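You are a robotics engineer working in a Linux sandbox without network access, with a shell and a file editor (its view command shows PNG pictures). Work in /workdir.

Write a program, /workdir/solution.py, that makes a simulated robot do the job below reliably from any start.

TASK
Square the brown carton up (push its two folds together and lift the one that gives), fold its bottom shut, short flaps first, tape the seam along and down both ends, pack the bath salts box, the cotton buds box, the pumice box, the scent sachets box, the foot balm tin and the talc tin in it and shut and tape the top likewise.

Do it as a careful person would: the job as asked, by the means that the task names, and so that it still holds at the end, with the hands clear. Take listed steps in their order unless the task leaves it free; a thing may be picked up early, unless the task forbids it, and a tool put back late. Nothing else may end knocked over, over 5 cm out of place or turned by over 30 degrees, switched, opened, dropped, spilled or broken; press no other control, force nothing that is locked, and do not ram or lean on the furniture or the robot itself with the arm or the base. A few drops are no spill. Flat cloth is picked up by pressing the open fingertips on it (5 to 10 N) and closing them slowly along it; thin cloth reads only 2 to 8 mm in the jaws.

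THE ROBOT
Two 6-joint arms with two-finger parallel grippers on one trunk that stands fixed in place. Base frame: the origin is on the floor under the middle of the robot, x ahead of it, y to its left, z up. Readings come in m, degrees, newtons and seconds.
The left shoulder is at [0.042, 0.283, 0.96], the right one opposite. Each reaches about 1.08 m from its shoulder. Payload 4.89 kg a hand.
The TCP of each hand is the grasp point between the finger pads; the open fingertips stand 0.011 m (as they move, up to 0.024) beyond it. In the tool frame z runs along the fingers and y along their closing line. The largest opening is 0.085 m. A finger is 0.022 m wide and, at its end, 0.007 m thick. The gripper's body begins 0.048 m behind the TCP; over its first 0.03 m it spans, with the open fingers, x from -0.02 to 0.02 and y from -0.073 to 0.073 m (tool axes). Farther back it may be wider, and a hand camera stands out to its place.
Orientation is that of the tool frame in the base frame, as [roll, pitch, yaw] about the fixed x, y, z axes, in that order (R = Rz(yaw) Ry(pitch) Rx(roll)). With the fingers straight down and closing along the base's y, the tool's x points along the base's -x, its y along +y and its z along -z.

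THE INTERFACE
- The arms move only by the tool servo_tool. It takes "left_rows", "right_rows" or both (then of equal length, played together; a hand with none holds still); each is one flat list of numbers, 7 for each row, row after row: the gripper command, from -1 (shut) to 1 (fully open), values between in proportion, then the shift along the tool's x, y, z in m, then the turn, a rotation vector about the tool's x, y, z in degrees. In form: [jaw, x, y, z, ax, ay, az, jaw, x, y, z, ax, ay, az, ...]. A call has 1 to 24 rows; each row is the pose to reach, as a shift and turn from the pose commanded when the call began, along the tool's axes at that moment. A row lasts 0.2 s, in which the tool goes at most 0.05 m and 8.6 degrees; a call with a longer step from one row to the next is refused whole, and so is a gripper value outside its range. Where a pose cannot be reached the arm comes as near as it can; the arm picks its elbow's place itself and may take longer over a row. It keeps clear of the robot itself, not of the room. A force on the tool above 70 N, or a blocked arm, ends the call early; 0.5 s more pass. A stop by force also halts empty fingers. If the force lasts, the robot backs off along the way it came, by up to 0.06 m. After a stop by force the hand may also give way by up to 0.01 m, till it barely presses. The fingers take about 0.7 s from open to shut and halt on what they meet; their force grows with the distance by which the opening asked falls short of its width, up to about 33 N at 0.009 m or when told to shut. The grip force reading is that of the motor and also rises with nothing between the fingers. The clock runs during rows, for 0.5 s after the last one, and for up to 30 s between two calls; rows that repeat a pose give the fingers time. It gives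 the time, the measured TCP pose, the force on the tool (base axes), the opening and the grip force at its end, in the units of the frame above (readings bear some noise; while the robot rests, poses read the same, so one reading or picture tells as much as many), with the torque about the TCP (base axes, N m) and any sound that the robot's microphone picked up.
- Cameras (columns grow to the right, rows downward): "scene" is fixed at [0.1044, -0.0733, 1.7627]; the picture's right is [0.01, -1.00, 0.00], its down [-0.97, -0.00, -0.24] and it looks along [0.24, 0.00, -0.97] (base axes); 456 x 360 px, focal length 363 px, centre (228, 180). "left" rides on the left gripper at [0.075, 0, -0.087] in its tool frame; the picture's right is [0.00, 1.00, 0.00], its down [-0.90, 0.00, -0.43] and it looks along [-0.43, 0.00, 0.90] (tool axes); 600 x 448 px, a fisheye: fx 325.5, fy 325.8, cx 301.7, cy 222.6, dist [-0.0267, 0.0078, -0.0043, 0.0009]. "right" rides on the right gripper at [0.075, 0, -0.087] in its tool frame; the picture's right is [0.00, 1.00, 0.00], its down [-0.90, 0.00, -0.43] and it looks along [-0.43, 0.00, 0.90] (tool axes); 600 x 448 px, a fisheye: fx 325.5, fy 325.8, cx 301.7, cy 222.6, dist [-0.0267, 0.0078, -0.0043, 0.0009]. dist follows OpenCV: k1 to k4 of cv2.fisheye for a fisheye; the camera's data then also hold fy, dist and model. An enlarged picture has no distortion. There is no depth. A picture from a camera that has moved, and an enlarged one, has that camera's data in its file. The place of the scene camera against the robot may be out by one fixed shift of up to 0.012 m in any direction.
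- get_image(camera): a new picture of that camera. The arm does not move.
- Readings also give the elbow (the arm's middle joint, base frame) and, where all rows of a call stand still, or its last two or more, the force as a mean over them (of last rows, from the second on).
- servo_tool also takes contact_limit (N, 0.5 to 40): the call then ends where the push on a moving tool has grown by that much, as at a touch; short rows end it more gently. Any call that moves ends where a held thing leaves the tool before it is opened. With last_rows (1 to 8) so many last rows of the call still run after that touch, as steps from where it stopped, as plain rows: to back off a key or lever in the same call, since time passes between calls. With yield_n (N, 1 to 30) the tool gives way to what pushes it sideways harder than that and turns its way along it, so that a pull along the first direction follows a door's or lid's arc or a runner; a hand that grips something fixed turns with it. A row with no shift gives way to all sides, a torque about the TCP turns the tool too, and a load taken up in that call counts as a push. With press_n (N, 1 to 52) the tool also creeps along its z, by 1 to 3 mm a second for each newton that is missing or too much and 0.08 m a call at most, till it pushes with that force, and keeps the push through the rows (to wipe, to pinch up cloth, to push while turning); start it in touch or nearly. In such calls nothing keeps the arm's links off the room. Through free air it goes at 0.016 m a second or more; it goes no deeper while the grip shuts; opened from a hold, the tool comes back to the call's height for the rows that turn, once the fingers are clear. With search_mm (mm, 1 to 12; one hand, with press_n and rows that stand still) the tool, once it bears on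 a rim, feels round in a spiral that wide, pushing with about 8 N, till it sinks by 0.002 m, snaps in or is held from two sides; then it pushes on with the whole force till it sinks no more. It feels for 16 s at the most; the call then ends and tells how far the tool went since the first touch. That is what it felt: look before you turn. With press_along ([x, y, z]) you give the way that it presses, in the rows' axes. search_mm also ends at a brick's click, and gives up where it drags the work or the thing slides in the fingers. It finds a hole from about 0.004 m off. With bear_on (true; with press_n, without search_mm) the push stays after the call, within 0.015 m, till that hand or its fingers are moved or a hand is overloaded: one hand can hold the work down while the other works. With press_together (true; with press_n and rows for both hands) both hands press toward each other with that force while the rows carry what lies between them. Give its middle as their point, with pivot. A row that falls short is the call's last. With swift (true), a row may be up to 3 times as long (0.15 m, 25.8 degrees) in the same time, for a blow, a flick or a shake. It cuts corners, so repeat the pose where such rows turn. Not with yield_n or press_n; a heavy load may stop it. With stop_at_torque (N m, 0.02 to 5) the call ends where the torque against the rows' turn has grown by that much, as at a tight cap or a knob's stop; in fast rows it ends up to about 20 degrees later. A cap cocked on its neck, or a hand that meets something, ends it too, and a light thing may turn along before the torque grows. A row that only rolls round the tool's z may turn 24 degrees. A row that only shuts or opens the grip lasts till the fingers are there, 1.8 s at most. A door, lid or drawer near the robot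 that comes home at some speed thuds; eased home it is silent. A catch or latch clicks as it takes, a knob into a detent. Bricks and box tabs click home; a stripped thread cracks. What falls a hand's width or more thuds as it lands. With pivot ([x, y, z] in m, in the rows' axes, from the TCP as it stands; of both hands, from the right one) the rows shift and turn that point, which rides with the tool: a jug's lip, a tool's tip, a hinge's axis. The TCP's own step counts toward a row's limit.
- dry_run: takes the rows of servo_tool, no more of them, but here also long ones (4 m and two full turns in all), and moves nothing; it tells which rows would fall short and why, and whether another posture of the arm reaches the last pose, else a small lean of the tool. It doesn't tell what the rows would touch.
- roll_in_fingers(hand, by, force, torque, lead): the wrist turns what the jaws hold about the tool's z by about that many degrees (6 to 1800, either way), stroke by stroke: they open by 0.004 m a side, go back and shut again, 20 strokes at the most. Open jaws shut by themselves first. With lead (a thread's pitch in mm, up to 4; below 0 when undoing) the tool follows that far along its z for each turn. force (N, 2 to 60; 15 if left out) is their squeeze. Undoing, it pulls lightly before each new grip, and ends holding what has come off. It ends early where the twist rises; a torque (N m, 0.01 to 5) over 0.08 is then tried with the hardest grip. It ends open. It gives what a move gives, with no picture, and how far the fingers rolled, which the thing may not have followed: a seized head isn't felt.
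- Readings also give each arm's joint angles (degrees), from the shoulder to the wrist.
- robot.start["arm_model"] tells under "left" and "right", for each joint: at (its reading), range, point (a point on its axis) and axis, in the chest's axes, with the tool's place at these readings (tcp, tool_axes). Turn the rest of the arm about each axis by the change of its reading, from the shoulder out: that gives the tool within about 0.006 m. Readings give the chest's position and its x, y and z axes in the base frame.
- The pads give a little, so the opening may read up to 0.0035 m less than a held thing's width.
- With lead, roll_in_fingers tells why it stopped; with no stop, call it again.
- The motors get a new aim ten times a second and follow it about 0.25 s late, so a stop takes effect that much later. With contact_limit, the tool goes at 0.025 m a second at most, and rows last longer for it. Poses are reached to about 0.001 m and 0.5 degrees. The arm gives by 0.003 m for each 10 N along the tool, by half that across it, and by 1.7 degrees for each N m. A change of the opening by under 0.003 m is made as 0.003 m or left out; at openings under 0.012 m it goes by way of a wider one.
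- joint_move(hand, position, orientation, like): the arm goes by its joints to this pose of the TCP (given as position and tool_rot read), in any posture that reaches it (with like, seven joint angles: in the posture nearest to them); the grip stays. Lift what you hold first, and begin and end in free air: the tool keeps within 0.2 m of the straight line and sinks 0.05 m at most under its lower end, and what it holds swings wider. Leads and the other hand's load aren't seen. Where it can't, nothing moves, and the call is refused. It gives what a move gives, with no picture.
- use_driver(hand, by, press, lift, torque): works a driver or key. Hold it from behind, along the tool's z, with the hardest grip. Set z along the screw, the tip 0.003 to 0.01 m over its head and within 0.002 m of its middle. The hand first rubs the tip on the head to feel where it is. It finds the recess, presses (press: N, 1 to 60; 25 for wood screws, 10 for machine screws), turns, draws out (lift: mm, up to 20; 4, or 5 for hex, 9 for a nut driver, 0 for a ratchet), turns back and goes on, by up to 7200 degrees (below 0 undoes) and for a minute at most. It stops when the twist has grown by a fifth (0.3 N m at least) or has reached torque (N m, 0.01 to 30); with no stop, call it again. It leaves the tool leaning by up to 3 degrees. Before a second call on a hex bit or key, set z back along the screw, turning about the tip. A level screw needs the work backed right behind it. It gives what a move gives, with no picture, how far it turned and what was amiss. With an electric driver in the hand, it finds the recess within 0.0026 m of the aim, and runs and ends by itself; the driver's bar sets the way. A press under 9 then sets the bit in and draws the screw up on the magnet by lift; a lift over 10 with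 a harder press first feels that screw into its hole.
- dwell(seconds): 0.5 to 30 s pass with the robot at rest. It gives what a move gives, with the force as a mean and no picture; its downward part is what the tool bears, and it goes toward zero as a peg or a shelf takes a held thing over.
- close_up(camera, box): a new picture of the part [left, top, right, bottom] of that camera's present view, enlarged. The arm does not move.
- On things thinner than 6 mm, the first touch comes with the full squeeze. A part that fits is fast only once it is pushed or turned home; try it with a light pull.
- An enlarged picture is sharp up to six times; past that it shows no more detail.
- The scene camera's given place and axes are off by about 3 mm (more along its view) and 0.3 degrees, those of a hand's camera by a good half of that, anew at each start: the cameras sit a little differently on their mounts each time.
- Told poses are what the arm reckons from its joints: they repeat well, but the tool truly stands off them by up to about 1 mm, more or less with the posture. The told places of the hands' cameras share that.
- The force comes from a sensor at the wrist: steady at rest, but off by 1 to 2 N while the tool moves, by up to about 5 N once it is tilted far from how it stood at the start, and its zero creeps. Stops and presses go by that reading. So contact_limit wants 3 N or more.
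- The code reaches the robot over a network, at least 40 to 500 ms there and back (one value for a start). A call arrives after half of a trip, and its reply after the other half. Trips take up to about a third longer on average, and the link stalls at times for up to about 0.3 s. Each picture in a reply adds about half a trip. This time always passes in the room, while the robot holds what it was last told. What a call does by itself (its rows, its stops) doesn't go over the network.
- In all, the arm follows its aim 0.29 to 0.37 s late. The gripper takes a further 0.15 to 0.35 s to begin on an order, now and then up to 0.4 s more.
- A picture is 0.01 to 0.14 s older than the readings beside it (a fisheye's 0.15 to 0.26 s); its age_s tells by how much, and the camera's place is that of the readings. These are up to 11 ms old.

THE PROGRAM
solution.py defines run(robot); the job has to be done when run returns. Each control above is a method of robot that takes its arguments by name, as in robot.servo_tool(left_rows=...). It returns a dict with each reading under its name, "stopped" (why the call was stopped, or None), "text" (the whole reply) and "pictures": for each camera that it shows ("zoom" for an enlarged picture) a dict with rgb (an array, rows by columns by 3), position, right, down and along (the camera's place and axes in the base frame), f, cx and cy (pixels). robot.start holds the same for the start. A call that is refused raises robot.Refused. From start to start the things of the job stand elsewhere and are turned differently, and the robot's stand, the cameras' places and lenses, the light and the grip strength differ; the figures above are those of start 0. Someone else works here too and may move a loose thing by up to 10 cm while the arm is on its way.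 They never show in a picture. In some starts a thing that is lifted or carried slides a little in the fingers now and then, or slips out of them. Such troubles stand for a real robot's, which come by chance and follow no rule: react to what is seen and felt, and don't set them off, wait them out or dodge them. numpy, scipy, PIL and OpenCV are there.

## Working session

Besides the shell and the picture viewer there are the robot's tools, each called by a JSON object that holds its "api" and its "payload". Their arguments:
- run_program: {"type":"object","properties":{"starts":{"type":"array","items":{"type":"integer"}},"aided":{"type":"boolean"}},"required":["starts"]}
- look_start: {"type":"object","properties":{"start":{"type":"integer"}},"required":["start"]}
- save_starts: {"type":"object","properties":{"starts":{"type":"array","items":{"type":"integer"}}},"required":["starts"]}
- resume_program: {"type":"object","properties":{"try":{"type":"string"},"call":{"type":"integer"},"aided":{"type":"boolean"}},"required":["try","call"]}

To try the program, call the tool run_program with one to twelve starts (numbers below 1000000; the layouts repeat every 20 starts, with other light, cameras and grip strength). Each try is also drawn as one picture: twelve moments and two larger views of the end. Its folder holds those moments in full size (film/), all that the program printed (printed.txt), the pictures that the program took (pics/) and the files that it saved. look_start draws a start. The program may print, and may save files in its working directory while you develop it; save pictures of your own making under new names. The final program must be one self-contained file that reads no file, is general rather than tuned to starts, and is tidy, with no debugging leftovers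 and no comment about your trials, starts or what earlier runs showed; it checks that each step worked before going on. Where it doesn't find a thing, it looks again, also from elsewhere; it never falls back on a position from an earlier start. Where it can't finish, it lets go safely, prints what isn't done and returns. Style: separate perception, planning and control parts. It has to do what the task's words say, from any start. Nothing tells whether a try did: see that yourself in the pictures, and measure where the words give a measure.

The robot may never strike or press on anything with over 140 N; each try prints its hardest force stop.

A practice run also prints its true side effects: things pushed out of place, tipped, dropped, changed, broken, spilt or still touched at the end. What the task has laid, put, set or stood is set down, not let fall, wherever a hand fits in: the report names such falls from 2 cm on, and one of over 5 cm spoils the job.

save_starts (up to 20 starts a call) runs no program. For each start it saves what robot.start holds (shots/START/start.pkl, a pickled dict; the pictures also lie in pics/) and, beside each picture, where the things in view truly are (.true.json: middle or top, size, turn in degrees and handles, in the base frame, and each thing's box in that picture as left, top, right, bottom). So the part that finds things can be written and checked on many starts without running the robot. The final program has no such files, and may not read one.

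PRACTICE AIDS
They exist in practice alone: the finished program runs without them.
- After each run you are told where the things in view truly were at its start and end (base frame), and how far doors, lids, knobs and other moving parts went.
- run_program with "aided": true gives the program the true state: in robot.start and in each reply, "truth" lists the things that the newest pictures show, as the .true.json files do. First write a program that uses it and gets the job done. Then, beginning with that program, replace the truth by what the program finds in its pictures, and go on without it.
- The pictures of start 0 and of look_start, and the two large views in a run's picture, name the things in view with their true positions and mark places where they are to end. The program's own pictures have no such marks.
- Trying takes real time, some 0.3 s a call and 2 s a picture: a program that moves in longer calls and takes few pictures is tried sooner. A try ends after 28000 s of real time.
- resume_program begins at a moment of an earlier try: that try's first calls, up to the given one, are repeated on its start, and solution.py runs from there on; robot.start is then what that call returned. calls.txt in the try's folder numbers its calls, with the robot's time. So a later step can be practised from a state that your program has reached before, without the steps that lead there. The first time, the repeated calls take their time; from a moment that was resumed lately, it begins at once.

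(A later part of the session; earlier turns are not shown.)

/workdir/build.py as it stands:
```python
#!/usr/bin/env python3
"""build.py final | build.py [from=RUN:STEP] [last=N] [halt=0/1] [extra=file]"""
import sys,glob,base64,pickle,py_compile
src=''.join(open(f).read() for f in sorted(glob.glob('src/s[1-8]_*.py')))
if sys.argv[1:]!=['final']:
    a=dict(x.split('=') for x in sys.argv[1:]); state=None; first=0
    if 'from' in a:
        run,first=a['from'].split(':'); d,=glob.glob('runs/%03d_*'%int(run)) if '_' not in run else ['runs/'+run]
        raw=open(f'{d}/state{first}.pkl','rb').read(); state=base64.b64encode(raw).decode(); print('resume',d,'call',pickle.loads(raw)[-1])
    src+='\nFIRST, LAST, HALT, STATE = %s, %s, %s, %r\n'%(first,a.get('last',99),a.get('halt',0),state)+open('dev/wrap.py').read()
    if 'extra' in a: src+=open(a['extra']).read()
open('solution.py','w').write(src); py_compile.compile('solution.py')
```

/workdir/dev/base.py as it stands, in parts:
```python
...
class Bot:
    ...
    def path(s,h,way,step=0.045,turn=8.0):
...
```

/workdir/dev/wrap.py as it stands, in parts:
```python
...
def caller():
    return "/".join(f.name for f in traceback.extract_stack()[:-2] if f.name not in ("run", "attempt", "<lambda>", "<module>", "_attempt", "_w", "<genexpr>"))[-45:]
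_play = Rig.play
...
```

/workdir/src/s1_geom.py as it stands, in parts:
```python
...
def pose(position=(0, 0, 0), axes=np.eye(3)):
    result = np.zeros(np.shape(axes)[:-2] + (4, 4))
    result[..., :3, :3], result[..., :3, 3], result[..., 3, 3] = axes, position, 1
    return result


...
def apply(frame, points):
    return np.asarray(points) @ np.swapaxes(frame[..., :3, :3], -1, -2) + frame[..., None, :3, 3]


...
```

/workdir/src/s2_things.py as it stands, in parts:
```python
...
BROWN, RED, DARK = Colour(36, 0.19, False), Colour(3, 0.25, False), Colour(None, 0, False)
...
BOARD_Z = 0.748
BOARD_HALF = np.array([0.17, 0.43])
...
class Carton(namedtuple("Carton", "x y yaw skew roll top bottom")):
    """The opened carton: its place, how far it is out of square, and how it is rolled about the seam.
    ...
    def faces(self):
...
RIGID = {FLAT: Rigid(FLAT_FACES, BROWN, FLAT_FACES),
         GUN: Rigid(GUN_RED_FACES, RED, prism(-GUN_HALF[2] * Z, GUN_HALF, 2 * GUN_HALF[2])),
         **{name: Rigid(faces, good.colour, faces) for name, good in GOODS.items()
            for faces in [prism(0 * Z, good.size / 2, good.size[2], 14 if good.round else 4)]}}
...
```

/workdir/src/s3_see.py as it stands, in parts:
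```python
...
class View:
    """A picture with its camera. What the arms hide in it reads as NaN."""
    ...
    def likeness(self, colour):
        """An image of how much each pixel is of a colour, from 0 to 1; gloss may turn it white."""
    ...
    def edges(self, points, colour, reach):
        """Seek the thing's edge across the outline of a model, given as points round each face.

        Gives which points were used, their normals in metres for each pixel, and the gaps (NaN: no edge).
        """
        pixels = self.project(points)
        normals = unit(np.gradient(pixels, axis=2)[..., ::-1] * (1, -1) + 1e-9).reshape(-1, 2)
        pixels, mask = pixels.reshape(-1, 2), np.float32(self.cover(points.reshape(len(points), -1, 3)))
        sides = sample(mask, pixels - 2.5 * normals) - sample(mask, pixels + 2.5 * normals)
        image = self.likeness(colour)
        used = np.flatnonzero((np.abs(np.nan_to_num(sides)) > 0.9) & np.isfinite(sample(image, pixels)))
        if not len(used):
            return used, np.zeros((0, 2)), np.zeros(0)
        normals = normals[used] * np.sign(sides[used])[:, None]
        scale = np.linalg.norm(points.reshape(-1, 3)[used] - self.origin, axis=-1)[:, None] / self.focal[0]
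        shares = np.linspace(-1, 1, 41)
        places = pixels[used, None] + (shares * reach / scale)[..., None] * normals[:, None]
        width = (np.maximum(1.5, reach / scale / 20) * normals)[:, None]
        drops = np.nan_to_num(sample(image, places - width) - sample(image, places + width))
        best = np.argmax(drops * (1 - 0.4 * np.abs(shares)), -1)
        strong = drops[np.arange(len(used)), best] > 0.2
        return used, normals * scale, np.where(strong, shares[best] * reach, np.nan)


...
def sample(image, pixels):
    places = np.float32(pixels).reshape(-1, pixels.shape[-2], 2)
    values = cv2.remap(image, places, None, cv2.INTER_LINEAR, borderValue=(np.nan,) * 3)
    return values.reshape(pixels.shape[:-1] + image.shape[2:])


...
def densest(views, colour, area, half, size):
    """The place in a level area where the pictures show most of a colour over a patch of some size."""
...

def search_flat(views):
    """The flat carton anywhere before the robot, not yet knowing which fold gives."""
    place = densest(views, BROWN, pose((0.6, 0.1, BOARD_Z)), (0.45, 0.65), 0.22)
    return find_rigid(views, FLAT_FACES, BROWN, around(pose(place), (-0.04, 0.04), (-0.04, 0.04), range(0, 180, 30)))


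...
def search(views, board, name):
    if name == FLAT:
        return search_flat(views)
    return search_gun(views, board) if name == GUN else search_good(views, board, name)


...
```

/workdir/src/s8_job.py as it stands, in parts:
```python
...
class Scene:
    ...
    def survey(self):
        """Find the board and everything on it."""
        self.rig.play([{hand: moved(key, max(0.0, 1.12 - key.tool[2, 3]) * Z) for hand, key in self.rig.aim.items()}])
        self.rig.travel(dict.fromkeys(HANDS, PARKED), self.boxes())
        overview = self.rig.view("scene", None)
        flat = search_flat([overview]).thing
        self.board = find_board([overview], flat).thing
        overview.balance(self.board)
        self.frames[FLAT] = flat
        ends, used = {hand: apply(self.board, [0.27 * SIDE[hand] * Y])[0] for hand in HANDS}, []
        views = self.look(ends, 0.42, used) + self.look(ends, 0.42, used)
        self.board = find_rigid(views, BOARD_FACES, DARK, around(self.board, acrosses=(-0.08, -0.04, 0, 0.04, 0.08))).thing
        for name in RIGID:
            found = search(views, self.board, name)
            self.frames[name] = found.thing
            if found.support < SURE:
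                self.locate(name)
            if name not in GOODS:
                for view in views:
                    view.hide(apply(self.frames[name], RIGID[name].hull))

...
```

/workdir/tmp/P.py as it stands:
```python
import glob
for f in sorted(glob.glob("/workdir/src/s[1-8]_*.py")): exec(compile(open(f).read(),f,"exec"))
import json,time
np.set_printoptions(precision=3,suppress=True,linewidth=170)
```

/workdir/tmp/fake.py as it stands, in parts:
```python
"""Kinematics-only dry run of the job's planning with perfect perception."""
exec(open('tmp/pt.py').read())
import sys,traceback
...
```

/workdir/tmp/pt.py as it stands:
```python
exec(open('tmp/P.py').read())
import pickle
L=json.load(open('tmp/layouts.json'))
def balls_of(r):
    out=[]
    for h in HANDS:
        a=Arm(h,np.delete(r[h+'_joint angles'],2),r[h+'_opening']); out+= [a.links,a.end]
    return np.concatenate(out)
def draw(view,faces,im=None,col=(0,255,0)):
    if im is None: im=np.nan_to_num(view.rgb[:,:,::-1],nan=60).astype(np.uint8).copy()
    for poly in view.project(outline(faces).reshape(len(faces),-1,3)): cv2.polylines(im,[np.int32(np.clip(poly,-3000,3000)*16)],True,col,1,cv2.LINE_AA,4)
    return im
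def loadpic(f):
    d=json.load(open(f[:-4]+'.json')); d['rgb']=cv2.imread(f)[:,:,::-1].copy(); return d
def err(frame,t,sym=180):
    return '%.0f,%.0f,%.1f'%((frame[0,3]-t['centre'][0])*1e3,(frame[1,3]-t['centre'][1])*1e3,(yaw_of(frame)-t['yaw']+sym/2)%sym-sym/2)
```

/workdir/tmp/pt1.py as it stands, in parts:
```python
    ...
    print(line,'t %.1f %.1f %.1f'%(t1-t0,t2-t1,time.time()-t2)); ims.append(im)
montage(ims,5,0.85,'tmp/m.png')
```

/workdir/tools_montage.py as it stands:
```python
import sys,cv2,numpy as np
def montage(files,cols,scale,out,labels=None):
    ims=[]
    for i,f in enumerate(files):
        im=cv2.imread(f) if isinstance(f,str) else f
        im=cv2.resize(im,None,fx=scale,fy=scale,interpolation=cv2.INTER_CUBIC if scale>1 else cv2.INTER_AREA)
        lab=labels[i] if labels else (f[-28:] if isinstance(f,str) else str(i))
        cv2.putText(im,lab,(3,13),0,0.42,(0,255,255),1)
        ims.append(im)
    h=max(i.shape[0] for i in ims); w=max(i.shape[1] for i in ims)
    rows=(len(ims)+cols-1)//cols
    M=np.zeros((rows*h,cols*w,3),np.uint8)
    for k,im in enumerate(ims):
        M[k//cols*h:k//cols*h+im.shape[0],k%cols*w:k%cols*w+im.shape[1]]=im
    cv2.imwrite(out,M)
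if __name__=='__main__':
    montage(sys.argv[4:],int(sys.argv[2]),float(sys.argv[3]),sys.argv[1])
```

{"api": "run_program", "payload": {"starts": [16,2], "aided": true}}

```text
start 16: the program crashed; ended at 21 s after 11 calls; force stops 0; side effects: none; picture: runs/034_start16/film.png
truly, at the start (base frame, m): bath salts box middle [0.66, -0.175, 0.766], turned -90.0 degrees; brown carton inside top [0.5, 0.26, 0.826], turned -90.0 degrees; cotton buds box middle [0.685, -0.077, 0.764], turned -73.0 degrees; pumice box middle [0.56, -0.175, 0.762], turned -90.0 degrees; scent sachets box middle [0.588, -0.065, 0.763], turned -7.0 degrees; foot balm tin middle [0.459, -0.216, 0.763], turned -90.0 degrees; talc tin middle [0.506, -0.083, 0.767], turned -66.0 degrees; red tape gun middle [0.557, 0.522, 0.777], turned -2.0 degrees; brown carton left wall middle [0.545, 0.295, 0.756], turned to 2.0 degrees (shut 90.0, open 0.0); brown carton left top flap middle [0.63, 0.295, 0.756], turned to 0.0 degrees (shut 90.0, open 0.0); brown carton left bottom flap middle [0.46, 0.295, 0.756], turned to 0.0 degrees (shut 90.0, open 0.0); brown carton front top flap middle [0.634, 0.26, 0.75], turned to 0.0 degrees (shut 90.0, open 0.0); brown carton front bottom flap middle [0.456, 0.26, 0.75], turned to 0.0 degrees (shut 90.0, open 0.0); packing board middle [0.555, 0.195, 0.744], turned -90.0 degrees; brown carton right wall middle [0.545, 0.075, 0.752], turned to 2.0 degrees (shut 90.0, open 0.0); brown carton right bottom flap middle [0.46, 0.075, 0.752], turned to -0.0 degrees (shut 90.0, open 0.0)
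truly, at the end (base frame, m): brown carton middle [0.545, 0.26, 0.75], turned -90.0 degrees; bath salts box middle [0.66, -0.175, 0.766], turned -90.0 degrees; brown carton inside top [0.5, 0.26, 0.826], turned -90.0 degrees; cotton buds box middle [0.685, -0.077, 0.764], turned -73.0 degrees; pumice box middle [0.56, -0.175, 0.762], turned -90.0 degrees; scent sachets box middle [0.588, -0.065, 0.763], turned -7.0 degrees; foot balm tin middle [0.459, -0.216, 0.763], turned -90.0 degrees; talc tin middle [0.506, -0.083, 0.767], turned -66.0 degrees; red tape gun middle [0.557, 0.522, 0.777], turned -2.0 degrees; brown carton right top flap middle [0.63, 0.075, 0.752], turned to -0.0 degrees (shut 90.0, open 0.0); brown carton right wall middle [0.545, 0.075, 0.752], turned to 2.0 degrees (shut 90.0, open 0.0)
truly, parts that move: brown carton left wall turns from 90 (shut) to 0 (open) degrees: 2 at the start, 2 to 2 on the way, 2 at the end; brown carton left top flap turns from 90 (shut) to 0 (open) degrees: 0 at the start, 0 to 0 on the way, 0 at the end; brown carton left bottom flap turns from 90 (shut) to 0 (open) degrees: 0 at the start, 0 to 0 on the way, 0 at the end; brown carton front top flap turns from 90 (shut) to 0 (open) degrees: 0 at the start, 0 to 0 on the way, 0 at the end; brown carton front bottom flap turns from 90 (shut) to 0 (open) degrees: 0 at the start, 0 to 0 on the way, 0 at the end; brown carton right wall turns from 90 (shut) to 0 (open) degrees: 2 at the start, 2 to 2 on the way, 2 at the end; brown carton right bottom flap turns from 90 (shut) to 0 (open) degrees: -0 at the start, -0 to -0 on the way, -0 at the end; brown carton back top flap turns from 90 (shut) to 0 (open) degrees: 0 at the start, 0 to 0 on the way, 0 at the end
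Traceback (most recent call last):
  File "solution.py", line 1822, in run
    try: _job.run()
         ~~~~~~~~^^
  File "solution.py", line 1392, in run
    trouble = self.attempt(step)
  File "solution.py", line 1817, in attempt
    return _attempt(self, step)
  File "solution.py", line 1405, in attempt
    return step()
  File "solution.py", line 1480, in survey
    self.scene.survey()
    ~~~~~~~~~~~~~~~~~^^
  File "solution.py", line 1319, in survey
    self.locate(name)
    ~~~~~~~~~~~^^^^^^
  File "solution.py", line 1329, in locate
    hand = HANDS[apply(np.linalg.inv(self.board), [target])[0, 1] < 0]
           ~~~~~^^^^^^^^^^^^^^^^^^^^^^^^^^^^^^^^^^^^^^^^^^^^^^^^^^^^^^
TypeError: tuple indices must be integers or slices, not numpy.bool

start 2: the program crashed; ended at 12 s after 9 calls; force stops 0; side effects: none; picture: runs/034_start2/film.png
truly, at the start (base frame, m): bath salts box middle [0.484, -0.267, 0.766], turned -39.0 degrees; brown carton inside top [0.679, 0.183, 0.826], turned -135.0 degrees; cotton buds box middle [0.564, -0.158, 0.764], turned -135.0 degrees; pumice box middle [0.414, -0.166, 0.762], turned -135.0 degrees; scent sachets box middle [0.49, -0.09, 0.763], turned -135.0 degrees; foot balm tin middle [0.328, -0.047, 0.763], turned 80.0 degrees; talc tin middle [0.381, 0.025, 0.767], turned 13.0 degrees; carton leaflet middle [0.769, -0.246, 0.873], turned -142.0 degrees; brown carton front bottom flap middle [0.648, 0.215, 0.75], turned to 0.0 degrees (shut 90.0, open 0.0); brown carton left bottom flap middle [0.675, 0.237, 0.756], turned to 0.0 degrees (shut 90.0, open 0.0); brown carton back bottom flap middle [0.542, 0.109, 0.759], turned to 0.0 degrees (shut 90.0, open 0.0); brown carton right bottom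 flap middle [0.52, 0.081, 0.752], turned to -0.0 degrees (shut 90.0, open 0.0); brown carton left wall middle [0.736, 0.177, 0.756], turned to 2.0 degrees (shut 90.0, open 0.0); brown carton back wall middle [0.605, 0.046, 0.759], turned to 178.0 degrees (shut 90.0, open 0.0); packing board middle [0.672, 0.099, 0.744], turned -135.0 degrees; brown carton right wall middle [0.58, 0.021, 0.752], turned to 2.0 degrees (shut 90.0, open 0.0)
truly, at the end (base frame, m): bath salts box middle [0.484, -0.267, 0.766], turned -39.0 degrees; brown carton inside top [0.679, 0.183, 0.826], turned -135.0 degrees; cotton buds box middle [0.564, -0.158, 0.764], turned -135.0 degrees; pumice box middle [0.414, -0.166, 0.762], turned -135.0 degrees; scent sachets box middle [0.49, -0.09, 0.763], turned -135.0 degrees; foot balm tin middle [0.328, -0.047, 0.763], turned 80.0 degrees; talc tin middle [0.381, 0.025, 0.767], turned 13.0 degrees; brown carton left wall middle [0.736, 0.177, 0.756], turned to 2.0 degrees (shut 90.0, open 0.0); brown carton left bottom flap middle [0.675, 0.237, 0.756], turned to 0.0 degrees (shut 90.0, open 0.0); brown carton back top flap middle [0.667, -0.017, 0.759], turned to 0.0 degrees (shut 90.0, open 0.0); brown carton front bottom flap middle [0.648, 0.215, 0.75], turned to 0.0 degrees (shut 90.0, open 0.0); brown carton left top flap middle [0.796, 0.117, 0.756], turned to 0.0 degrees (shut 90.0, open 0.0); brown carton back wall middle [0.605, 0.046, 0.759], turned to 178.0 degrees (shut 90.0, open 0.0); packing board middle [0.672, 0.099, 0.744], turned -135.0 degrees; carton leaflet middle [0.769, -0.246, 0.873], turned -142.0 degrees; brown carton front top flap middle [0.773, 0.089, 0.75], turned to 0.0 degrees (shut 90.0, open 0.0)
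truly, parts that move: brown carton front bottom flap turns from 90 (shut) to 0 (open) degrees: 0 at the start, 0 to 0 on the way, 0 at the end; brown carton left bottom flap turns from 90 (shut) to 0 (open) degrees: 0 at the start, 0 to 0 on the way, 0 at the end; brown carton back bottom flap turns from 90 (shut) to 0 (open) degrees: 0 at the start, 0 to 0 on the way, 0 at the end; brown carton right bottom flap turns from 90 (shut) to 0 (open) degrees: -0 at the start, -0 to -0 on the way, -0 at the end; brown carton left wall turns from 90 (shut) to 0 (open) degrees: 2 at the start, 2 to 2 on the way, 2 at the end; brown carton back wall turns from 90 (shut) to 0 (open) degrees: 178 at the start, 178 to 178 on the way, 178 at the end; brown carton right wall turns from 90 (shut) to 0 (open) degrees: 2 at the start, 2 to 2 on the way, 2 at the end; brown carton right top flap turns from 90 (shut) to 0 (open) degrees: -0 at the start, -0 to -0 on the way, -0 at the end
Traceback (most recent call last):
  File "solution.py", line 1822, in run
    try: _job.run()
         ~~~~~~~~^^
  File "solution.py", line 1392, in run
    trouble = self.attempt(step)
  File "solution.py", line 1817, in attempt
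    return _attempt(self, step)
  File "solution.py", line 1405, in attempt
    return step()
  File "solution.py", line 1480, in survey
    self.scene.survey()
    ~~~~~~~~~~~~~~~~~^^
  File "solution.py", line 1319, in survey
    self.locate(name)
    ~~~~~~~~~~~^^^^^^
  File "solution.py", line 1329, in locate
    hand = HANDS[apply(np.linalg.inv(self.board), [target])[0, 1] < 0]
           ~~~~~^^^^^^^^^^^^^^^^^^^^^^^^^^^^^^^^^^^^^^^^^^^^^^^^^^^^^^
TypeError: tuple indices must be integers or slices, not numpy.bool
```

```bash
cd /workdir && wc -l src/*.py; sed -i 's/hand = HANDS\[apply(np.linalg.inv(self.board), \[target\])\[0, 1\] < 0\]/hand = "left" if apply(np.linalg.inv(self.board), [target])[0, 1] > 0 else "right"/' src/s8_job.py; cat runs/034*/log.txt | grep -v "^  \|Traceback" | cut -c1-200; ls runs/034_start16; cat runs/034_start2/calls.txt
cat > tmp/vw.py <<'EOF'
exec(open('tmp/pt.py').read())
import sys,glob; sys.path.insert(0,'.')
from tools_montage import montage
def load(f):
    d=pickle.load(open(f,'rb')); d['view']=View(d['picture'],d['balls'],d['board']); d['T']={t['name']:t for t in d['truth'] or []}; d['file']=f; return d
def plain(d): return d['picture']['rgb'][:,:,::-1].copy()
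if __name__=='__main__':
    ims=[]
    for f in sys.argv[3:]:
        d=load(f); im=(plain(d)*np.where(np.isnan(d['view'].rgb),0.6,1)+np.isnan(d['view'].rgb)*[40,0,0]).astype(np.uint8)
        if d['carton']: draw(d['view'],Carton(*d['carton']).faces(),im)
        for n,fr in d['frames'].items(): draw(d['view'],apply(fr,RIGID[n].faces),im)
        cv2.putText(im,f[-8:-4]+' '+d['who'][-30:],(5,15),0,0.5,(0,255,255),1); ims.append(cv2.resize(im,(600,448)))
    montage(ims,int(sys.argv[1]),float(sys.argv[2]),'tmp/m.png')
EOF
python3 tmp/vw.py 3 0.7 runs/034_start16/v*.pkl runs/034_start2/v*.pkl
```

```text
   93 src/s1_geom.py
  115 src/s2_things.py
  243 src/s3_see.py
  151 src/s4_arm.py
  292 src/s5_moves.py
  247 src/s6_plan.py
  127 src/s7_rig.py
  459 src/s8_job.py
 1727 total
0 0 === STEP 0
1 1 _run_module_as_main/_run_code/survey/survey l z1120 e0.4 F[-0.1 -0.1  0.4] T[ 0.1 -0.2 -0.1] o85.0 g0 r z1120 e0.6 F[-0.1  0.   0.1] T[ 0.  -0.1 -0.1] o85.0 g0
11 21 search sup 0.75 flat carton [545.1 185.2] 90.3 (0.2s)
11 21 search sup 0.84 tape gun [557.  521.3] -2.0 err [-0.  -0.7] 0.0 (0.5s)
11 21 search sup 0.84 bath salts box [ 659.8 -177.5] 89.6 err [-0.2 -2.5] -0.4 (0.2s)
11 21 search sup 0.85 cotton buds box [683.5 -78.3] 104.7 err [-1.5 -1.3] -2.3 (0.2s)
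11 21 search sup 0.68 pumice box [ 560.3 -177.4] 90.3 err [ 0.3 -2.4] 0.3 (0.2s)
11 21 search sup 0.76 scent sachets box [587.8 -66.4] -6.1 err [-0.2 -1.4] 0.9 (0.2s)
11 21 search sup 0.50 foot balm tin [ 459.2 -217.7] -1.8 err [ 0.2 -1.7] 88.2 (0.2s)
TypeError: tuple indices must be integers or slices, not numpy.bool

0 0 === STEP 0
1 2 _run_module_as_main/_run_code/survey/survey l z1120 e0.4 F[ 0.  -0.7  0.2] T[1.1 0.  0. ] o85.0 g0 r z1120 e0.7 F[ 0.3  0.5 -0.6] T[-0.8  0.4 -0.2] o85.0 g0
9 12 search sup 0.47 flat carton [242.5 395.7] 99.7 (0.2s)
TypeError: tuple indices must be integers or slices, not numpy.bool

calls.txt
film
film.png
log.txt
pics
printed.txt
solution.py
v0003.pkl
v0006.pkl
v0007.pkl
v0010.pkl
v0011.pkl
1 1.5 s servo_tool
2 4.1 s servo_tool
3 4.2 s get_image
4 7.4 s servo_tool
5 7.5 s get_image
6 7.6 s get_image
7 11.7 s servo_tool
8 11.8 s get_image
9 11.9 s get_image
```

View /workdir/tmp/m.png

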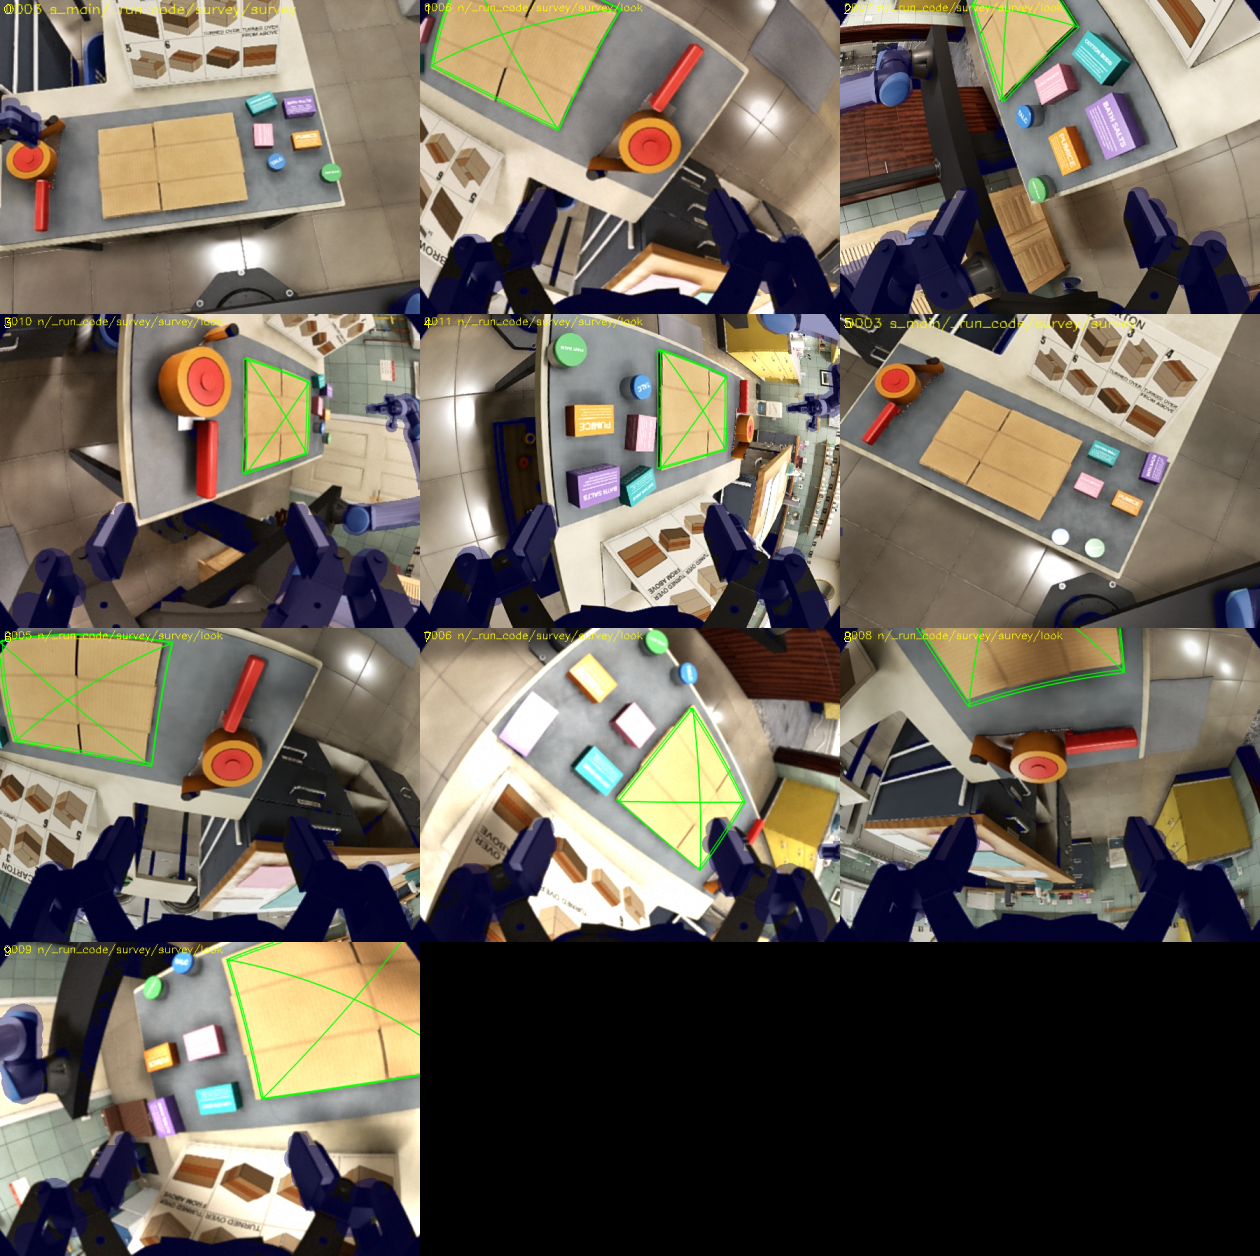

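```bash
cd /workdir && python3 - <<'EOF'
p='src/s3_see.py'; s=open(p).read()
s=s.replace('''        drops = np.nan_to_num(sample(image, places - width) - sample(image, places + width))
''','''        drops = np.max([np.nan_to_num(sample(each, places - width) - sample(each, places + width))
                        for each in (image, self.likeness(colour._replace(glossy=False)))], 0)
''')
s=s.replace('''def search_flat(views):
    """The flat carton anywhere before the robot, not yet knowing which fold gives."""
    place = densest(views, BROWN, pose((0.6, 0.1, BOARD_Z)), (0.45, 0.65), 0.22)''','''def search_flat(views, area, half):
    """The flat carton in a level area, not yet knowing which fold gives."""
    place = densest(views, BROWN, area, half, 0.22)''').replace("return search_flat(views)","return search_flat(views, board, BOARD_HALF)")
open(p,'w').write(s)
p='src/s8_job.py'; s=open(p).read()
s=s.replace("flat = search_flat([overview]).thing","flat = search_flat([overview], pose((0.6, 0.1, BOARD_Z)), (0.45, 0.65)).thing")
open(p,'w').write(s)
p='dev/wrap.py'; s=open(p).read()
s=s.replace('("run", "attempt",','("_run_module_as_main", "_run_code", "run", "attempt",')
open(p,'w').write(s)
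EOF
./build.py halt=1
```

```text
(no output)
```

{"api": "run_program", "payload": {"starts": [16,2], "aided": true}}

```text
start 16: the program ran to its end; ended at 319 s after 121 calls; force stops 0; side effects: gift carton back bottom is still touched; gift carton front bottom is still touched; tape gun is still touched; picture: runs/035_start16/film.png
truly, at the start (base frame, m): bath salts box middle [0.66, -0.175, 0.766], turned -90.0 degrees; brown carton inside top [0.5, 0.26, 0.826], turned -90.0 degrees; cotton buds box middle [0.685, -0.077, 0.764], turned -73.0 degrees; pumice box middle [0.56, -0.175, 0.762], turned -90.0 degrees; scent sachets box middle [0.588, -0.065, 0.763], turned -7.0 degrees; foot balm tin middle [0.459, -0.216, 0.763], turned -90.0 degrees; talc tin middle [0.506, -0.083, 0.767], turned -66.0 degrees; red tape gun middle [0.557, 0.522, 0.777], turned -2.0 degrees; brown carton left wall middle [0.545, 0.295, 0.756], turned to 2.0 degrees (shut 90.0, open 0.0); brown carton left top flap middle [0.63, 0.295, 0.756], turned to 0.0 degrees (shut 90.0, open 0.0); brown carton left bottom flap middle [0.46, 0.295, 0.756], turned to 0.0 degrees (shut 90.0, open 0.0); brown carton front top flap middle [0.634, 0.26, 0.75], turned to 0.0 degrees (shut 90.0, open 0.0); brown carton front bottom flap middle [0.456, 0.26, 0.75], turned to 0.0 degrees (shut 90.0, open 0.0); packing board middle [0.555, 0.195, 0.744], turned -90.0 degrees; brown carton right wall middle [0.545, 0.075, 0.752], turned to 2.0 degrees (shut 90.0, open 0.0); brown carton right bottom flap middle [0.46, 0.075, 0.752], turned to -0.0 degrees (shut 90.0, open 0.0)
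truly, at the end (base frame, m): brown carton middle [0.448, 0.16, 0.874], turned -130.0 degrees; bath salts box middle [0.66, -0.175, 0.766], turned -90.0 degrees; brown carton inside top [0.507, 0.112, 0.919], turned -130.0 degrees; cotton buds box middle [0.685, -0.077, 0.764], turned -73.0 degrees; pumice box middle [0.56, -0.175, 0.762], turned -90.0 degrees; scent sachets box middle [0.588, -0.065, 0.763], turned -7.0 degrees; foot balm tin middle [0.459, -0.216, 0.763], turned -90.0 degrees; brown carton left bottom flap middle [0.553, 0.168, 0.921], turned to 90.0 degrees (shut 90.0, open 0.0); brown carton front bottom flap middle [0.477, 0.136, 0.925], turned to 90.3 degrees (shut 90.0, open 0.0); brown carton back bottom flap middle [0.536, 0.086, 0.925], turned to 90.3 degrees (shut 90.0, open 0.0); red tape gun middle [0.415, -0.028, 1.064], turned -44.0 degrees; brown carton left wall middle [0.578, 0.197, 0.874], turned to 89.5 degrees (shut 90.0, open 0.0); brown carton back wall middle [0.566, 0.062, 0.874], turned to 90.5 degrees (shut 90.0, open 0.0); brown carton right bottom flap middle [0.46, 0.054, 0.921], turned to 90.0 degrees (shut 90.0, open 0.0); brown carton left top flap middle [0.578, 0.197, 0.789], turned to 0.0 degrees (shut 90.0, open 0.0); brown carton front top flap middle [0.447, 0.161, 0.786], turned to -0.6 degrees (shut 90.0, open 0.0)
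truly, parts that move: brown carton left wall turns from 90 (shut) to 0 (open) degrees: 2 at the start, 2 to 127 on the way, 89.5 at the end; brown carton left top flap turns from 90 (shut) to 0 (open) degrees: 0 at the start, 0 to 0 on the way, 0 at the end; brown carton left bottom flap turns from 90 (shut) to 0 (open) degrees: 0 at the start, 0 to 135 on the way, 90 at the end; brown carton front top flap turns from 90 (shut) to 0 (open) degrees: 0 at the start, -0.6 to 0.6 on the way, -0.6 at the end; brown carton front bottom flap turns from 90 (shut) to 0 (open) degrees: 0 at the start, 0 to 90.3 on the way, 90.3 at the end; brown carton right wall turns from 90 (shut) to 0 (open) degrees: 2 at the start, 2 to 127 on the way, 89.2 at the end; brown carton right bottom flap turns from 90 (shut) to 0 (open) degrees: -0 at the start, -0 to 144.2 on the way, 90 at the end; brown carton back top flap turns from 90 (shut) to 0 (open) degrees: 0 at the start, 0 to 1.6 on the way, 1.6 at the end

start 2: the program ran to its end; ended at 282 s after 112 calls; force stops 0; side effects: gift carton back bottom is still touched; gift carton front bottom is still touched; tape gun is still touched; picture: runs/035_start2/film.png
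truly, at the start (base frame, m): bath salts box middle [0.484, -0.267, 0.766], turned -39.0 degrees; brown carton inside top [0.679, 0.183, 0.826], turned -135.0 degrees; cotton buds box middle [0.564, -0.158, 0.764], turned -135.0 degrees; pumice box middle [0.414, -0.166, 0.762], turned -135.0 degrees; scent sachets box middle [0.49, -0.09, 0.763], turned -135.0 degrees; foot balm tin middle [0.328, -0.047, 0.763], turned 80.0 degrees; talc tin middle [0.381, 0.025, 0.767], turned 13.0 degrees; carton leaflet middle [0.769, -0.246, 0.873], turned -142.0 degrees; brown carton front bottom flap middle [0.648, 0.215, 0.75], turned to 0.0 degrees (shut 90.0, open 0.0); brown carton left bottom flap middle [0.675, 0.237, 0.756], turned to 0.0 degrees (shut 90.0, open 0.0); brown carton back bottom flap middle [0.542, 0.109, 0.759], turned to 0.0 degrees (shut 90.0, open 0.0); brown carton right bottom flap middle [0.52, 0.081, 0.752], turned to -0.0 degrees (shut 90.0, open 0.0); brown carton left wall middle [0.736, 0.177, 0.756], turned to 2.0 degrees (shut 90.0, open 0.0); brown carton back wall middle [0.605, 0.046, 0.759], turned to 178.0 degrees (shut 90.0, open 0.0); packing board middle [0.672, 0.099, 0.744], turned -135.0 degrees; brown carton right wall middle [0.58, 0.021, 0.752], turned to 2.0 degrees (shut 90.0, open 0.0)
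truly, at the end (base frame, m): brown carton middle [0.534, 0.186, 0.874], turned -135.0 degrees; bath salts box middle [0.484, -0.267, 0.766], turned -39.0 degrees; brown carton inside top [0.588, 0.132, 0.919], turned -135.0 degrees; cotton buds box middle [0.564, -0.158, 0.764], turned -135.0 degrees; pumice box middle [0.414, -0.166, 0.762], turned -135.0 degrees; foot balm tin middle [0.328, -0.047, 0.763], turned 80.0 degrees; talc tin middle [0.381, 0.025, 0.767], turned 13.0 degrees; brown carton left bottom flap middle [0.639, 0.183, 0.921], turned to 90.0 degrees (shut 90.0, open 0.0); brown carton front bottom flap middle [0.561, 0.159, 0.925], turned to 90.3 degrees (shut 90.0, open 0.0); brown carton back bottom flap middle [0.613, 0.102, 0.925], turned to 90.3 degrees (shut 90.0, open 0.0); red tape gun middle [0.438, -0.052, 0.94], turned -1.0 degrees; brown carton left wall middle [0.666, 0.21, 0.874], turned to 88.8 degrees (shut 90.0, open 0.0); brown carton back wall middle [0.64, 0.075, 0.874], turned to 91.2 degrees (shut 90.0, open 0.0); brown carton right bottom flap middle [0.535, 0.078, 0.921], turned to 90.0 degrees (shut 90.0, open 0.0); brown carton left top flap middle [0.666, 0.21, 0.789], turned to 0.0 degrees (shut 90.0, open 0.0); brown carton right wall middle [0.508, 0.051, 0.874], turned to 88.8 degrees (shut 90.0, open 0.0)
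truly, parts that move: brown carton front bottom flap turns from 90 (shut) to 0 (open) degrees: 0 at the start, 0 to 90.3 on the way, 90.3 at the end; brown carton left bottom flap turns from 90 (shut) to 0 (open) degrees: 0 at the start, 0 to 135 on the way, 90 at the end; brown carton back bottom flap turns from 90 (shut) to 0 (open) degrees: 0 at the start, 0 to 90.3 on the way, 90.3 at the end; brown carton right bottom flap turns from 90 (shut) to 0 (open) degrees: -0 at the start, -0 to 145.6 on the way, 90 at the end; brown carton left wall turns from 90 (shut) to 0 (open) degrees: 2 at the start, 2 to 127.3 on the way, 88.8 at the end; brown carton back wall turns from 90 (shut) to 0 (open) degrees: 178 at the start, 52.7 to 178 on the way, 91.2 at the end; brown carton right wall turns from 90 (shut) to 0 (open) degrees: 2 at the start, 2 to 89.5 on the way, 88.8 at the end; brown carton right top flap turns from 90 (shut) to 0 (open) degrees: -0 at the start, -0 to -0 on the way, -0 at the end
```

```bash
cd /workdir; cat runs/035_start16/log.txt | sed 's/ T\[[^]]*\]//g; s/  */ /g' | cut -c1-210
```

```text
0 0 === STEP 0
1 1 survey/survey l z1120 e0.4 F[-0.1 -0.1 0.4] o85.0 g0 r z1120 e0.6 F[-0.1 0. 0.1] o85.0 g0
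11 21 search sup 0.76 flat carton [545. 185.1] 90.3 (0.3s)
11 21 search sup 0.82 tape gun [557.1 521.1] -1.9 err [ 0.1 -0.9] 0.1 (0.6s)
11 21 search sup 0.86 bath salts box [ 659.8 -177.5] 89.9 err [-0.2 -2.5] -0.1 (0.2s)
11 21 search sup 0.88 cotton buds box [684.1 -78.5] 106.3 err [-0.9 -1.5] -0.7 (0.2s)
11 21 search sup 0.76 pumice box [ 560. -177.4] 90.3 err [-0. -2.4] 0.3 (0.2s)
11 21 search sup 0.60 scent sachets box [588.2 -27.8] 2.3 err [ 0.2 37.2] 9.3 (0.2s)
11 21 search sup 0.58 foot balm tin [ 459.1 -217.5] -4.5 err [ 0.1 -1.5] 85.5 (0.2s)
16 37 near sup 0.70 foot balm tin [ 460. -217.1] -5.8 err [ 1. -1.1] 84.2
16 37 search sup 0.68 foot balm tin [ 460. -217.2] -3.4 err [ 1. -1.2] 86.6 (0.0s)
16 37 search sup 0.49 talc tin [506.4 -86. ] 3.5 err [ 0.4 -3. ] 69.5 (0.2s)
20 43 near sup 0.68 talc tin [507. -84.8] 3.7 err [ 1. -1.8] 69.7
20 43 search sup 0.65 talc tin [506.8 -85. ] -3.9 err [ 0.8 -2. ] 62.1 (0.0s)
20 43 === STEP 1
23 48 near sup 0.87 flat carton [544.5 185.5] 90.0
23 48 search sup 0.87 flat carton [544.5 185.5] 90.0 (0.1s)
25 56 square/drag l z786 e0.2 F[ 0.3 -0.4 0.3] o51.2 g0
26 57 MSG stopped in row 5 (left hand): the force on the tool changed by as much as was asked; the commanded pose now lies on the row's line, as far along as the tool got
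26 57 square/drag l z781 e0.0 F[ 0.8 -0.4 0.8] o51.2 g0
28 63 square/drag l z781 e2.0 F[ 2.5 -2.8 6.7] o51.7 g1
29 65 square/drag/back_off l z818 e3.6 F[ 0.2 -0.4 0.1] o51.2 g0
32 69 near sup 0.89 flat carton [515. 211.3] 88.7
32 69 search sup 0.88 flat carton [515. 211.2] 88.7 (0.1s)
34 75 square/drag l z785 e0.6 F[ 0.5 -0.6 0.4] o51.2 g0
35 77 MSG stopped in row 5 (left hand): the force on the tool changed by as much as was asked; the commanded pose now lies on the row's line, as far along as the tool got
35 77 square/drag l z781 e0.0 F[1.1 0.7 1.1] o51.2 g0
37 81 square/drag l z781 e1.5 F[3. 0.2 6.9] o52.1 g1
38 83 square/drag/back_off l z819 e2.3 F[0.1 0.3 0.1] o51.2 g0
41 87 near sup 0.72 flat carton [509.3 211.4] 88.8
41 87 search sup 0.74 flat carton [509.4 211.4] 88.8 (0.1s)
43 93 square l z785 e0.4 F[ 0.2 -0.1 0.6] o51.2 g0 r z785 e0.5 F[-0.2 0.2 0. ] o51.2 g0
44 95 square l z770 e0.6 F[0.5 0.7 1. ] o51.2 g0 r z770 e0.5 F[0.3 0.4 0.9] o51.2 g0
45 96 square l z771 e3.1 F[0. 9.9 0.1] o51.2 g1 r z770 e3.7 F[-0.4 -8.9 1.7] o51.2 g1
48 113 square l z780 e0.2 F[0.4 1.8 0.6] o51.2 g0 r z909 e0.9 F[ 0. -0.5 1.5] o51.2 g0
49 117 square l z930 e0.3 F[-0.2 0.1 0.1] o51.2 g0 r z968 e0.8 F[-0.1 0.2 0.4] o51.2 g0
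52 120 find_carton sup 0.88 merit 2.84 [508.6 253.1] yaw 269.1 skew 23.6 roll -90 [0 0] [0 0] moved [-1.7 -5.3] | c[509. 254. 820.] dir 89.0 kBf=0 ktf=0 kw=114 lBf=0 ltf=0 lw=66 rBf=-0 rtf=-0 rw=66 (0.1s)
52 120 === STEP 2
52 120 plan_carry [494.7 113.6] -130 roll -180 [[45, 28, 1, 1], [45, 48, -1, -1]] (12.7s)
54 142 route ok crossing ['right'] [-0.2 -0.6 -0. -0.9 0.3 -0.4 -0. 0.1 -0.3 -0.6 -0. -0. ]
55 144 turn/carry l z828 e0.8 F[0.6 1.4 2.1] o55.2 g0 r z824 e0.6 F[-0.2 0.6 1.1] o55.2 g0
56 146 turn/carry l z829 e2.2 F[-0.8 9.4 3.7] o55.6 g0 r z825 e2.8 F[ 0. -6. 2.9] o56.1 g2
57 148 turn/carry l z829 e3.4 F[-0.1 14.3 2.4] o55.6 g1 r z825 e4.2 F[ -0.4 -12.1 3.5] o56.1 g2
58 152 turn/carry l z890 e3.9 F[8. 9.4 0.3] o55.6 g1 r z883 e3.9 F[-6.8 -9.4 0.2] o56.1 g2
59 154 turn/carry l z884 e4.2 F[ 9. 11.1 3.8] o55.6 g1 r z879 e4.0 F[-5.3 -9.6 4.8] o56.5 g4
60 155 MSG stopped in row 3 (right hand): the held thing left the tool; the commanded pose is now the measured one
61 156 turn/carry l z883 e0.5 F[0.3 0.2 0.3] o55.2 g0 r z877 e0.8 F[ 0.5 -0.8 0.2] o55.2 g0
62 158 turn/carry l z933 e0.5 F[0.3 0.6 0.4] o55.2 g0 r z928 e0.7 F[ 0.6 -0.2 0.4] o55.2 g0
65 161 find_carton sup 0.81 merit 2.92 [497. 110.1] yaw -129.1 skew 0.1 roll -180 [0 0] [0 0] moved [ 2.2 -3.5] | c[498.5 110. 874. ] dir 50.3 c[498.5 110. 874. ] dir 139.5 kBf=0 kw=91 fBf=0 lBf=0 lw=89 rBf=-0 
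65 161 find_carton sup 0.29 merit -0.31 [439.9 117.1] yaw -130.1 skew 23.1 roll -90 [0 0] [0 0] moved [-54.8 3.5] | c[498.5 110. 874. ] dir 50.3 c[498.5 110. 874. ] dir 139.5 kBf=0 kw=91 fBf=0 lBf=0 lw=89 rBf=-
65 161 === STEP 3
67 170 route ok crossing ['right'] [-0. 0.1 -0.1 -0.1 -0.1 -0.1 -0.1 -0.2 0.1 -0.2 -0.2 -0.3]
68 171 fold_short_flaps l z1000 e0.7 F[-0.9 0.7 0.9] o60.1 g0 r z1000 e0.7 F[-0.6 -0.2 0.6] o59.2 g0
70 181 fold_short_flaps l z898 e1.6 F[-1.3 -0.5 2.6] o60.5 g1 r z898 e1.5 F[0.5 1.3 3.5] o59.2 g0
71 184 fold_short_flaps l z1045 e0.6 F[-0.4 0.8 0.4] o60.1 g0 r z1044 e0.5 F[-0.8 0.8 0.7] o59.2 g0
74 186 find_carton sup 0.82 merit 3.18 [502. 114.3] yaw -129.1 skew 0.0 roll -180 [0 0] [80 0] moved [5. 4.2] | c[501.5 114.5 874. ] dir 50.8 c[501.5 114. 874. ] dir 140.5 kBf=0 kw=90 fBf=0 lBf=71 lw=90 rBf=75 
74 186 find_carton sup 0.72 merit 2.53 [501.9 114.2] yaw -129.6 skew 1.6 roll -180 [0 0] [0 0] moved [4.9 4.1] | c[501.5 114.5 874. ] dir 50.8 c[501.5 114. 874. ] dir 140.5 kBf=0 kw=90 fBf=0 lBf=71 lw=90 rBf=75
74 186 === STEP 4
78 201 fold_long_flaps l z930 e0.7 F[-0.5 0.6 2.7] o85.0 g1 r z986 e0.7 F[-0.7 0.1 0.5] o40.3 g0
79 204 fold_long_flaps r z986 e0.6 F[-0.8 0.6 0.8] o3.6 g30
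80 207 fold_long_flaps r z948 e0.7 F[-1.3 1.2 3.2] o3.6 g30
81 212 fold_long_flaps l z1002 e0.4 F[ 0.1 -0.2 0.5] o39.9 g0
82 216 fold_long_flaps l z972 e4.0 F[-4. 1.4 8.6] o41.2 g2
83 219 fold_long_flaps r z960 e0.9 F[-2.5 2.1 0.9] o12.8 g0
84 220 fold_long_flaps l z954 e4.4 F[ 0.4 -0.1 9.6] o41.6 g1
85 223 fold_long_flaps l z1030 e0.5 F[ 0.5 -0.2 -0.9] o39.9 g0
90 238 find_carton sup 0.72 merit 2.42 [503.5 110.7] yaw -130.0 skew 0.0 roll -180 [0 0] [85 51] moved [ 1.5 -3.5] | c[506. 111. 874.] dir 50.5 c[505.5 111. 874. ] dir 139.5 kBf=43 ktf=2 kw=91 fBf=41 lBf=87 lw=
90 238 find_carton sup 0.42 merit 0.56 [503.1 111.4] yaw -130.5 skew 0.0 roll -180 [0 0] [80 0] moved [ 1.1 -2.9] | c[506. 111. 874.] dir 50.5 c[505.5 111. 874. ] dir 139.5 kBf=43 ktf=2 kw=91 fBf=41 lBf=87 lw=8
90 238 === STEP 5
95 249 near sup 0.87 tape gun [557.2 520.5] -2.0 err [ 0.2 -1.5] 0.0
95 249 search sup 0.87 tape gun [557.2 520.5] -2.0 err [ 0.2 -1.5] 0.0 (0.4s)
99 268 route ok crossing ['left'] [ 0. 0.1 -0.2 -0.2 -0.2 -0.2 -0.1 0. 0. -0.1 0. -0.1]
100 268 near sup 0.83 tape gun [555.3 520.7] -2.3 err [-1.7 -1.3] -0.3
101 269 tape/take_gun l z807 e0.5 F[0.5 0.6 0.6] o55.2 g0
102 271 tape/take_gun l z777 e0.2 F[0.9 0.2 0.8] o55.2 g0
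103 274 tape/take_gun/grip l z777 e0.4 F[-0.6 0.6 -0.2] o22.1 g33
104 275 tape/take_gun l z847 e0.7 F[ 1.1 0.5 -4.8] o22.1 g34
108 294 tape/lay_strip/hold_down r z947 e5.9 F[ 0.8 1.2 11.4] o82.3 g5
110 299 tape/lay_strip/press/roll l z983 e0.9 F[1.4 1.5 1.5] o22.1 g33
111 301 tape/lay_strip/press/roll l z988 e1.5 F[0.4 0.3 1. ] o22.1 g33
112 302 tape/lay_strip/press/roll l z989 e2.6 F[-1.7 -1.7 1.3] o22.1 g34
113 304 tape/lay_strip/press/roll l z988 e2.3 F[-2.5 -1.7 1.6] o22.1 g34
114 306 tape/lay_strip/roll l z1038 e2.0 F[-1.2 -1.8 -0.1] o22.1 g34
115 310 tape/lay_strip/roll l z1112 e1.0 F[1.1 1.4 1.1] o22.1 g34
116 311 tape/lay_strip/press/roll l z1114 e1.1 F[0.9 1.2 0.7] o22.1 g34
117 313 tape/lay_strip/press/roll l z1108 e0.8 F[1.8 1.9 1.2] o22.1 g34
118 314 tape/lay_strip/press/roll l z1105 e1.8 F[-0.5 -0.2 4.2] o22.1 g34
119 316 tape/lay_strip/press/roll l z1104 e2.9 F[-1. -0.5 5. ] o22.1 g34
120 317 tape/lay_strip/press/roll l z1103 e4.0 F[-1.6 -0.5 6.8] o22.1 g34
121 319 tape/lay_strip/roll l z1109 e10.1 F[-7.9 -6.4 19. ] o27.9 g34
121 319 SETBACK <run_path>.Setback: the gun turns in the fingers ['tape', 'lay_strip', 'roll']
121 319 halted
```

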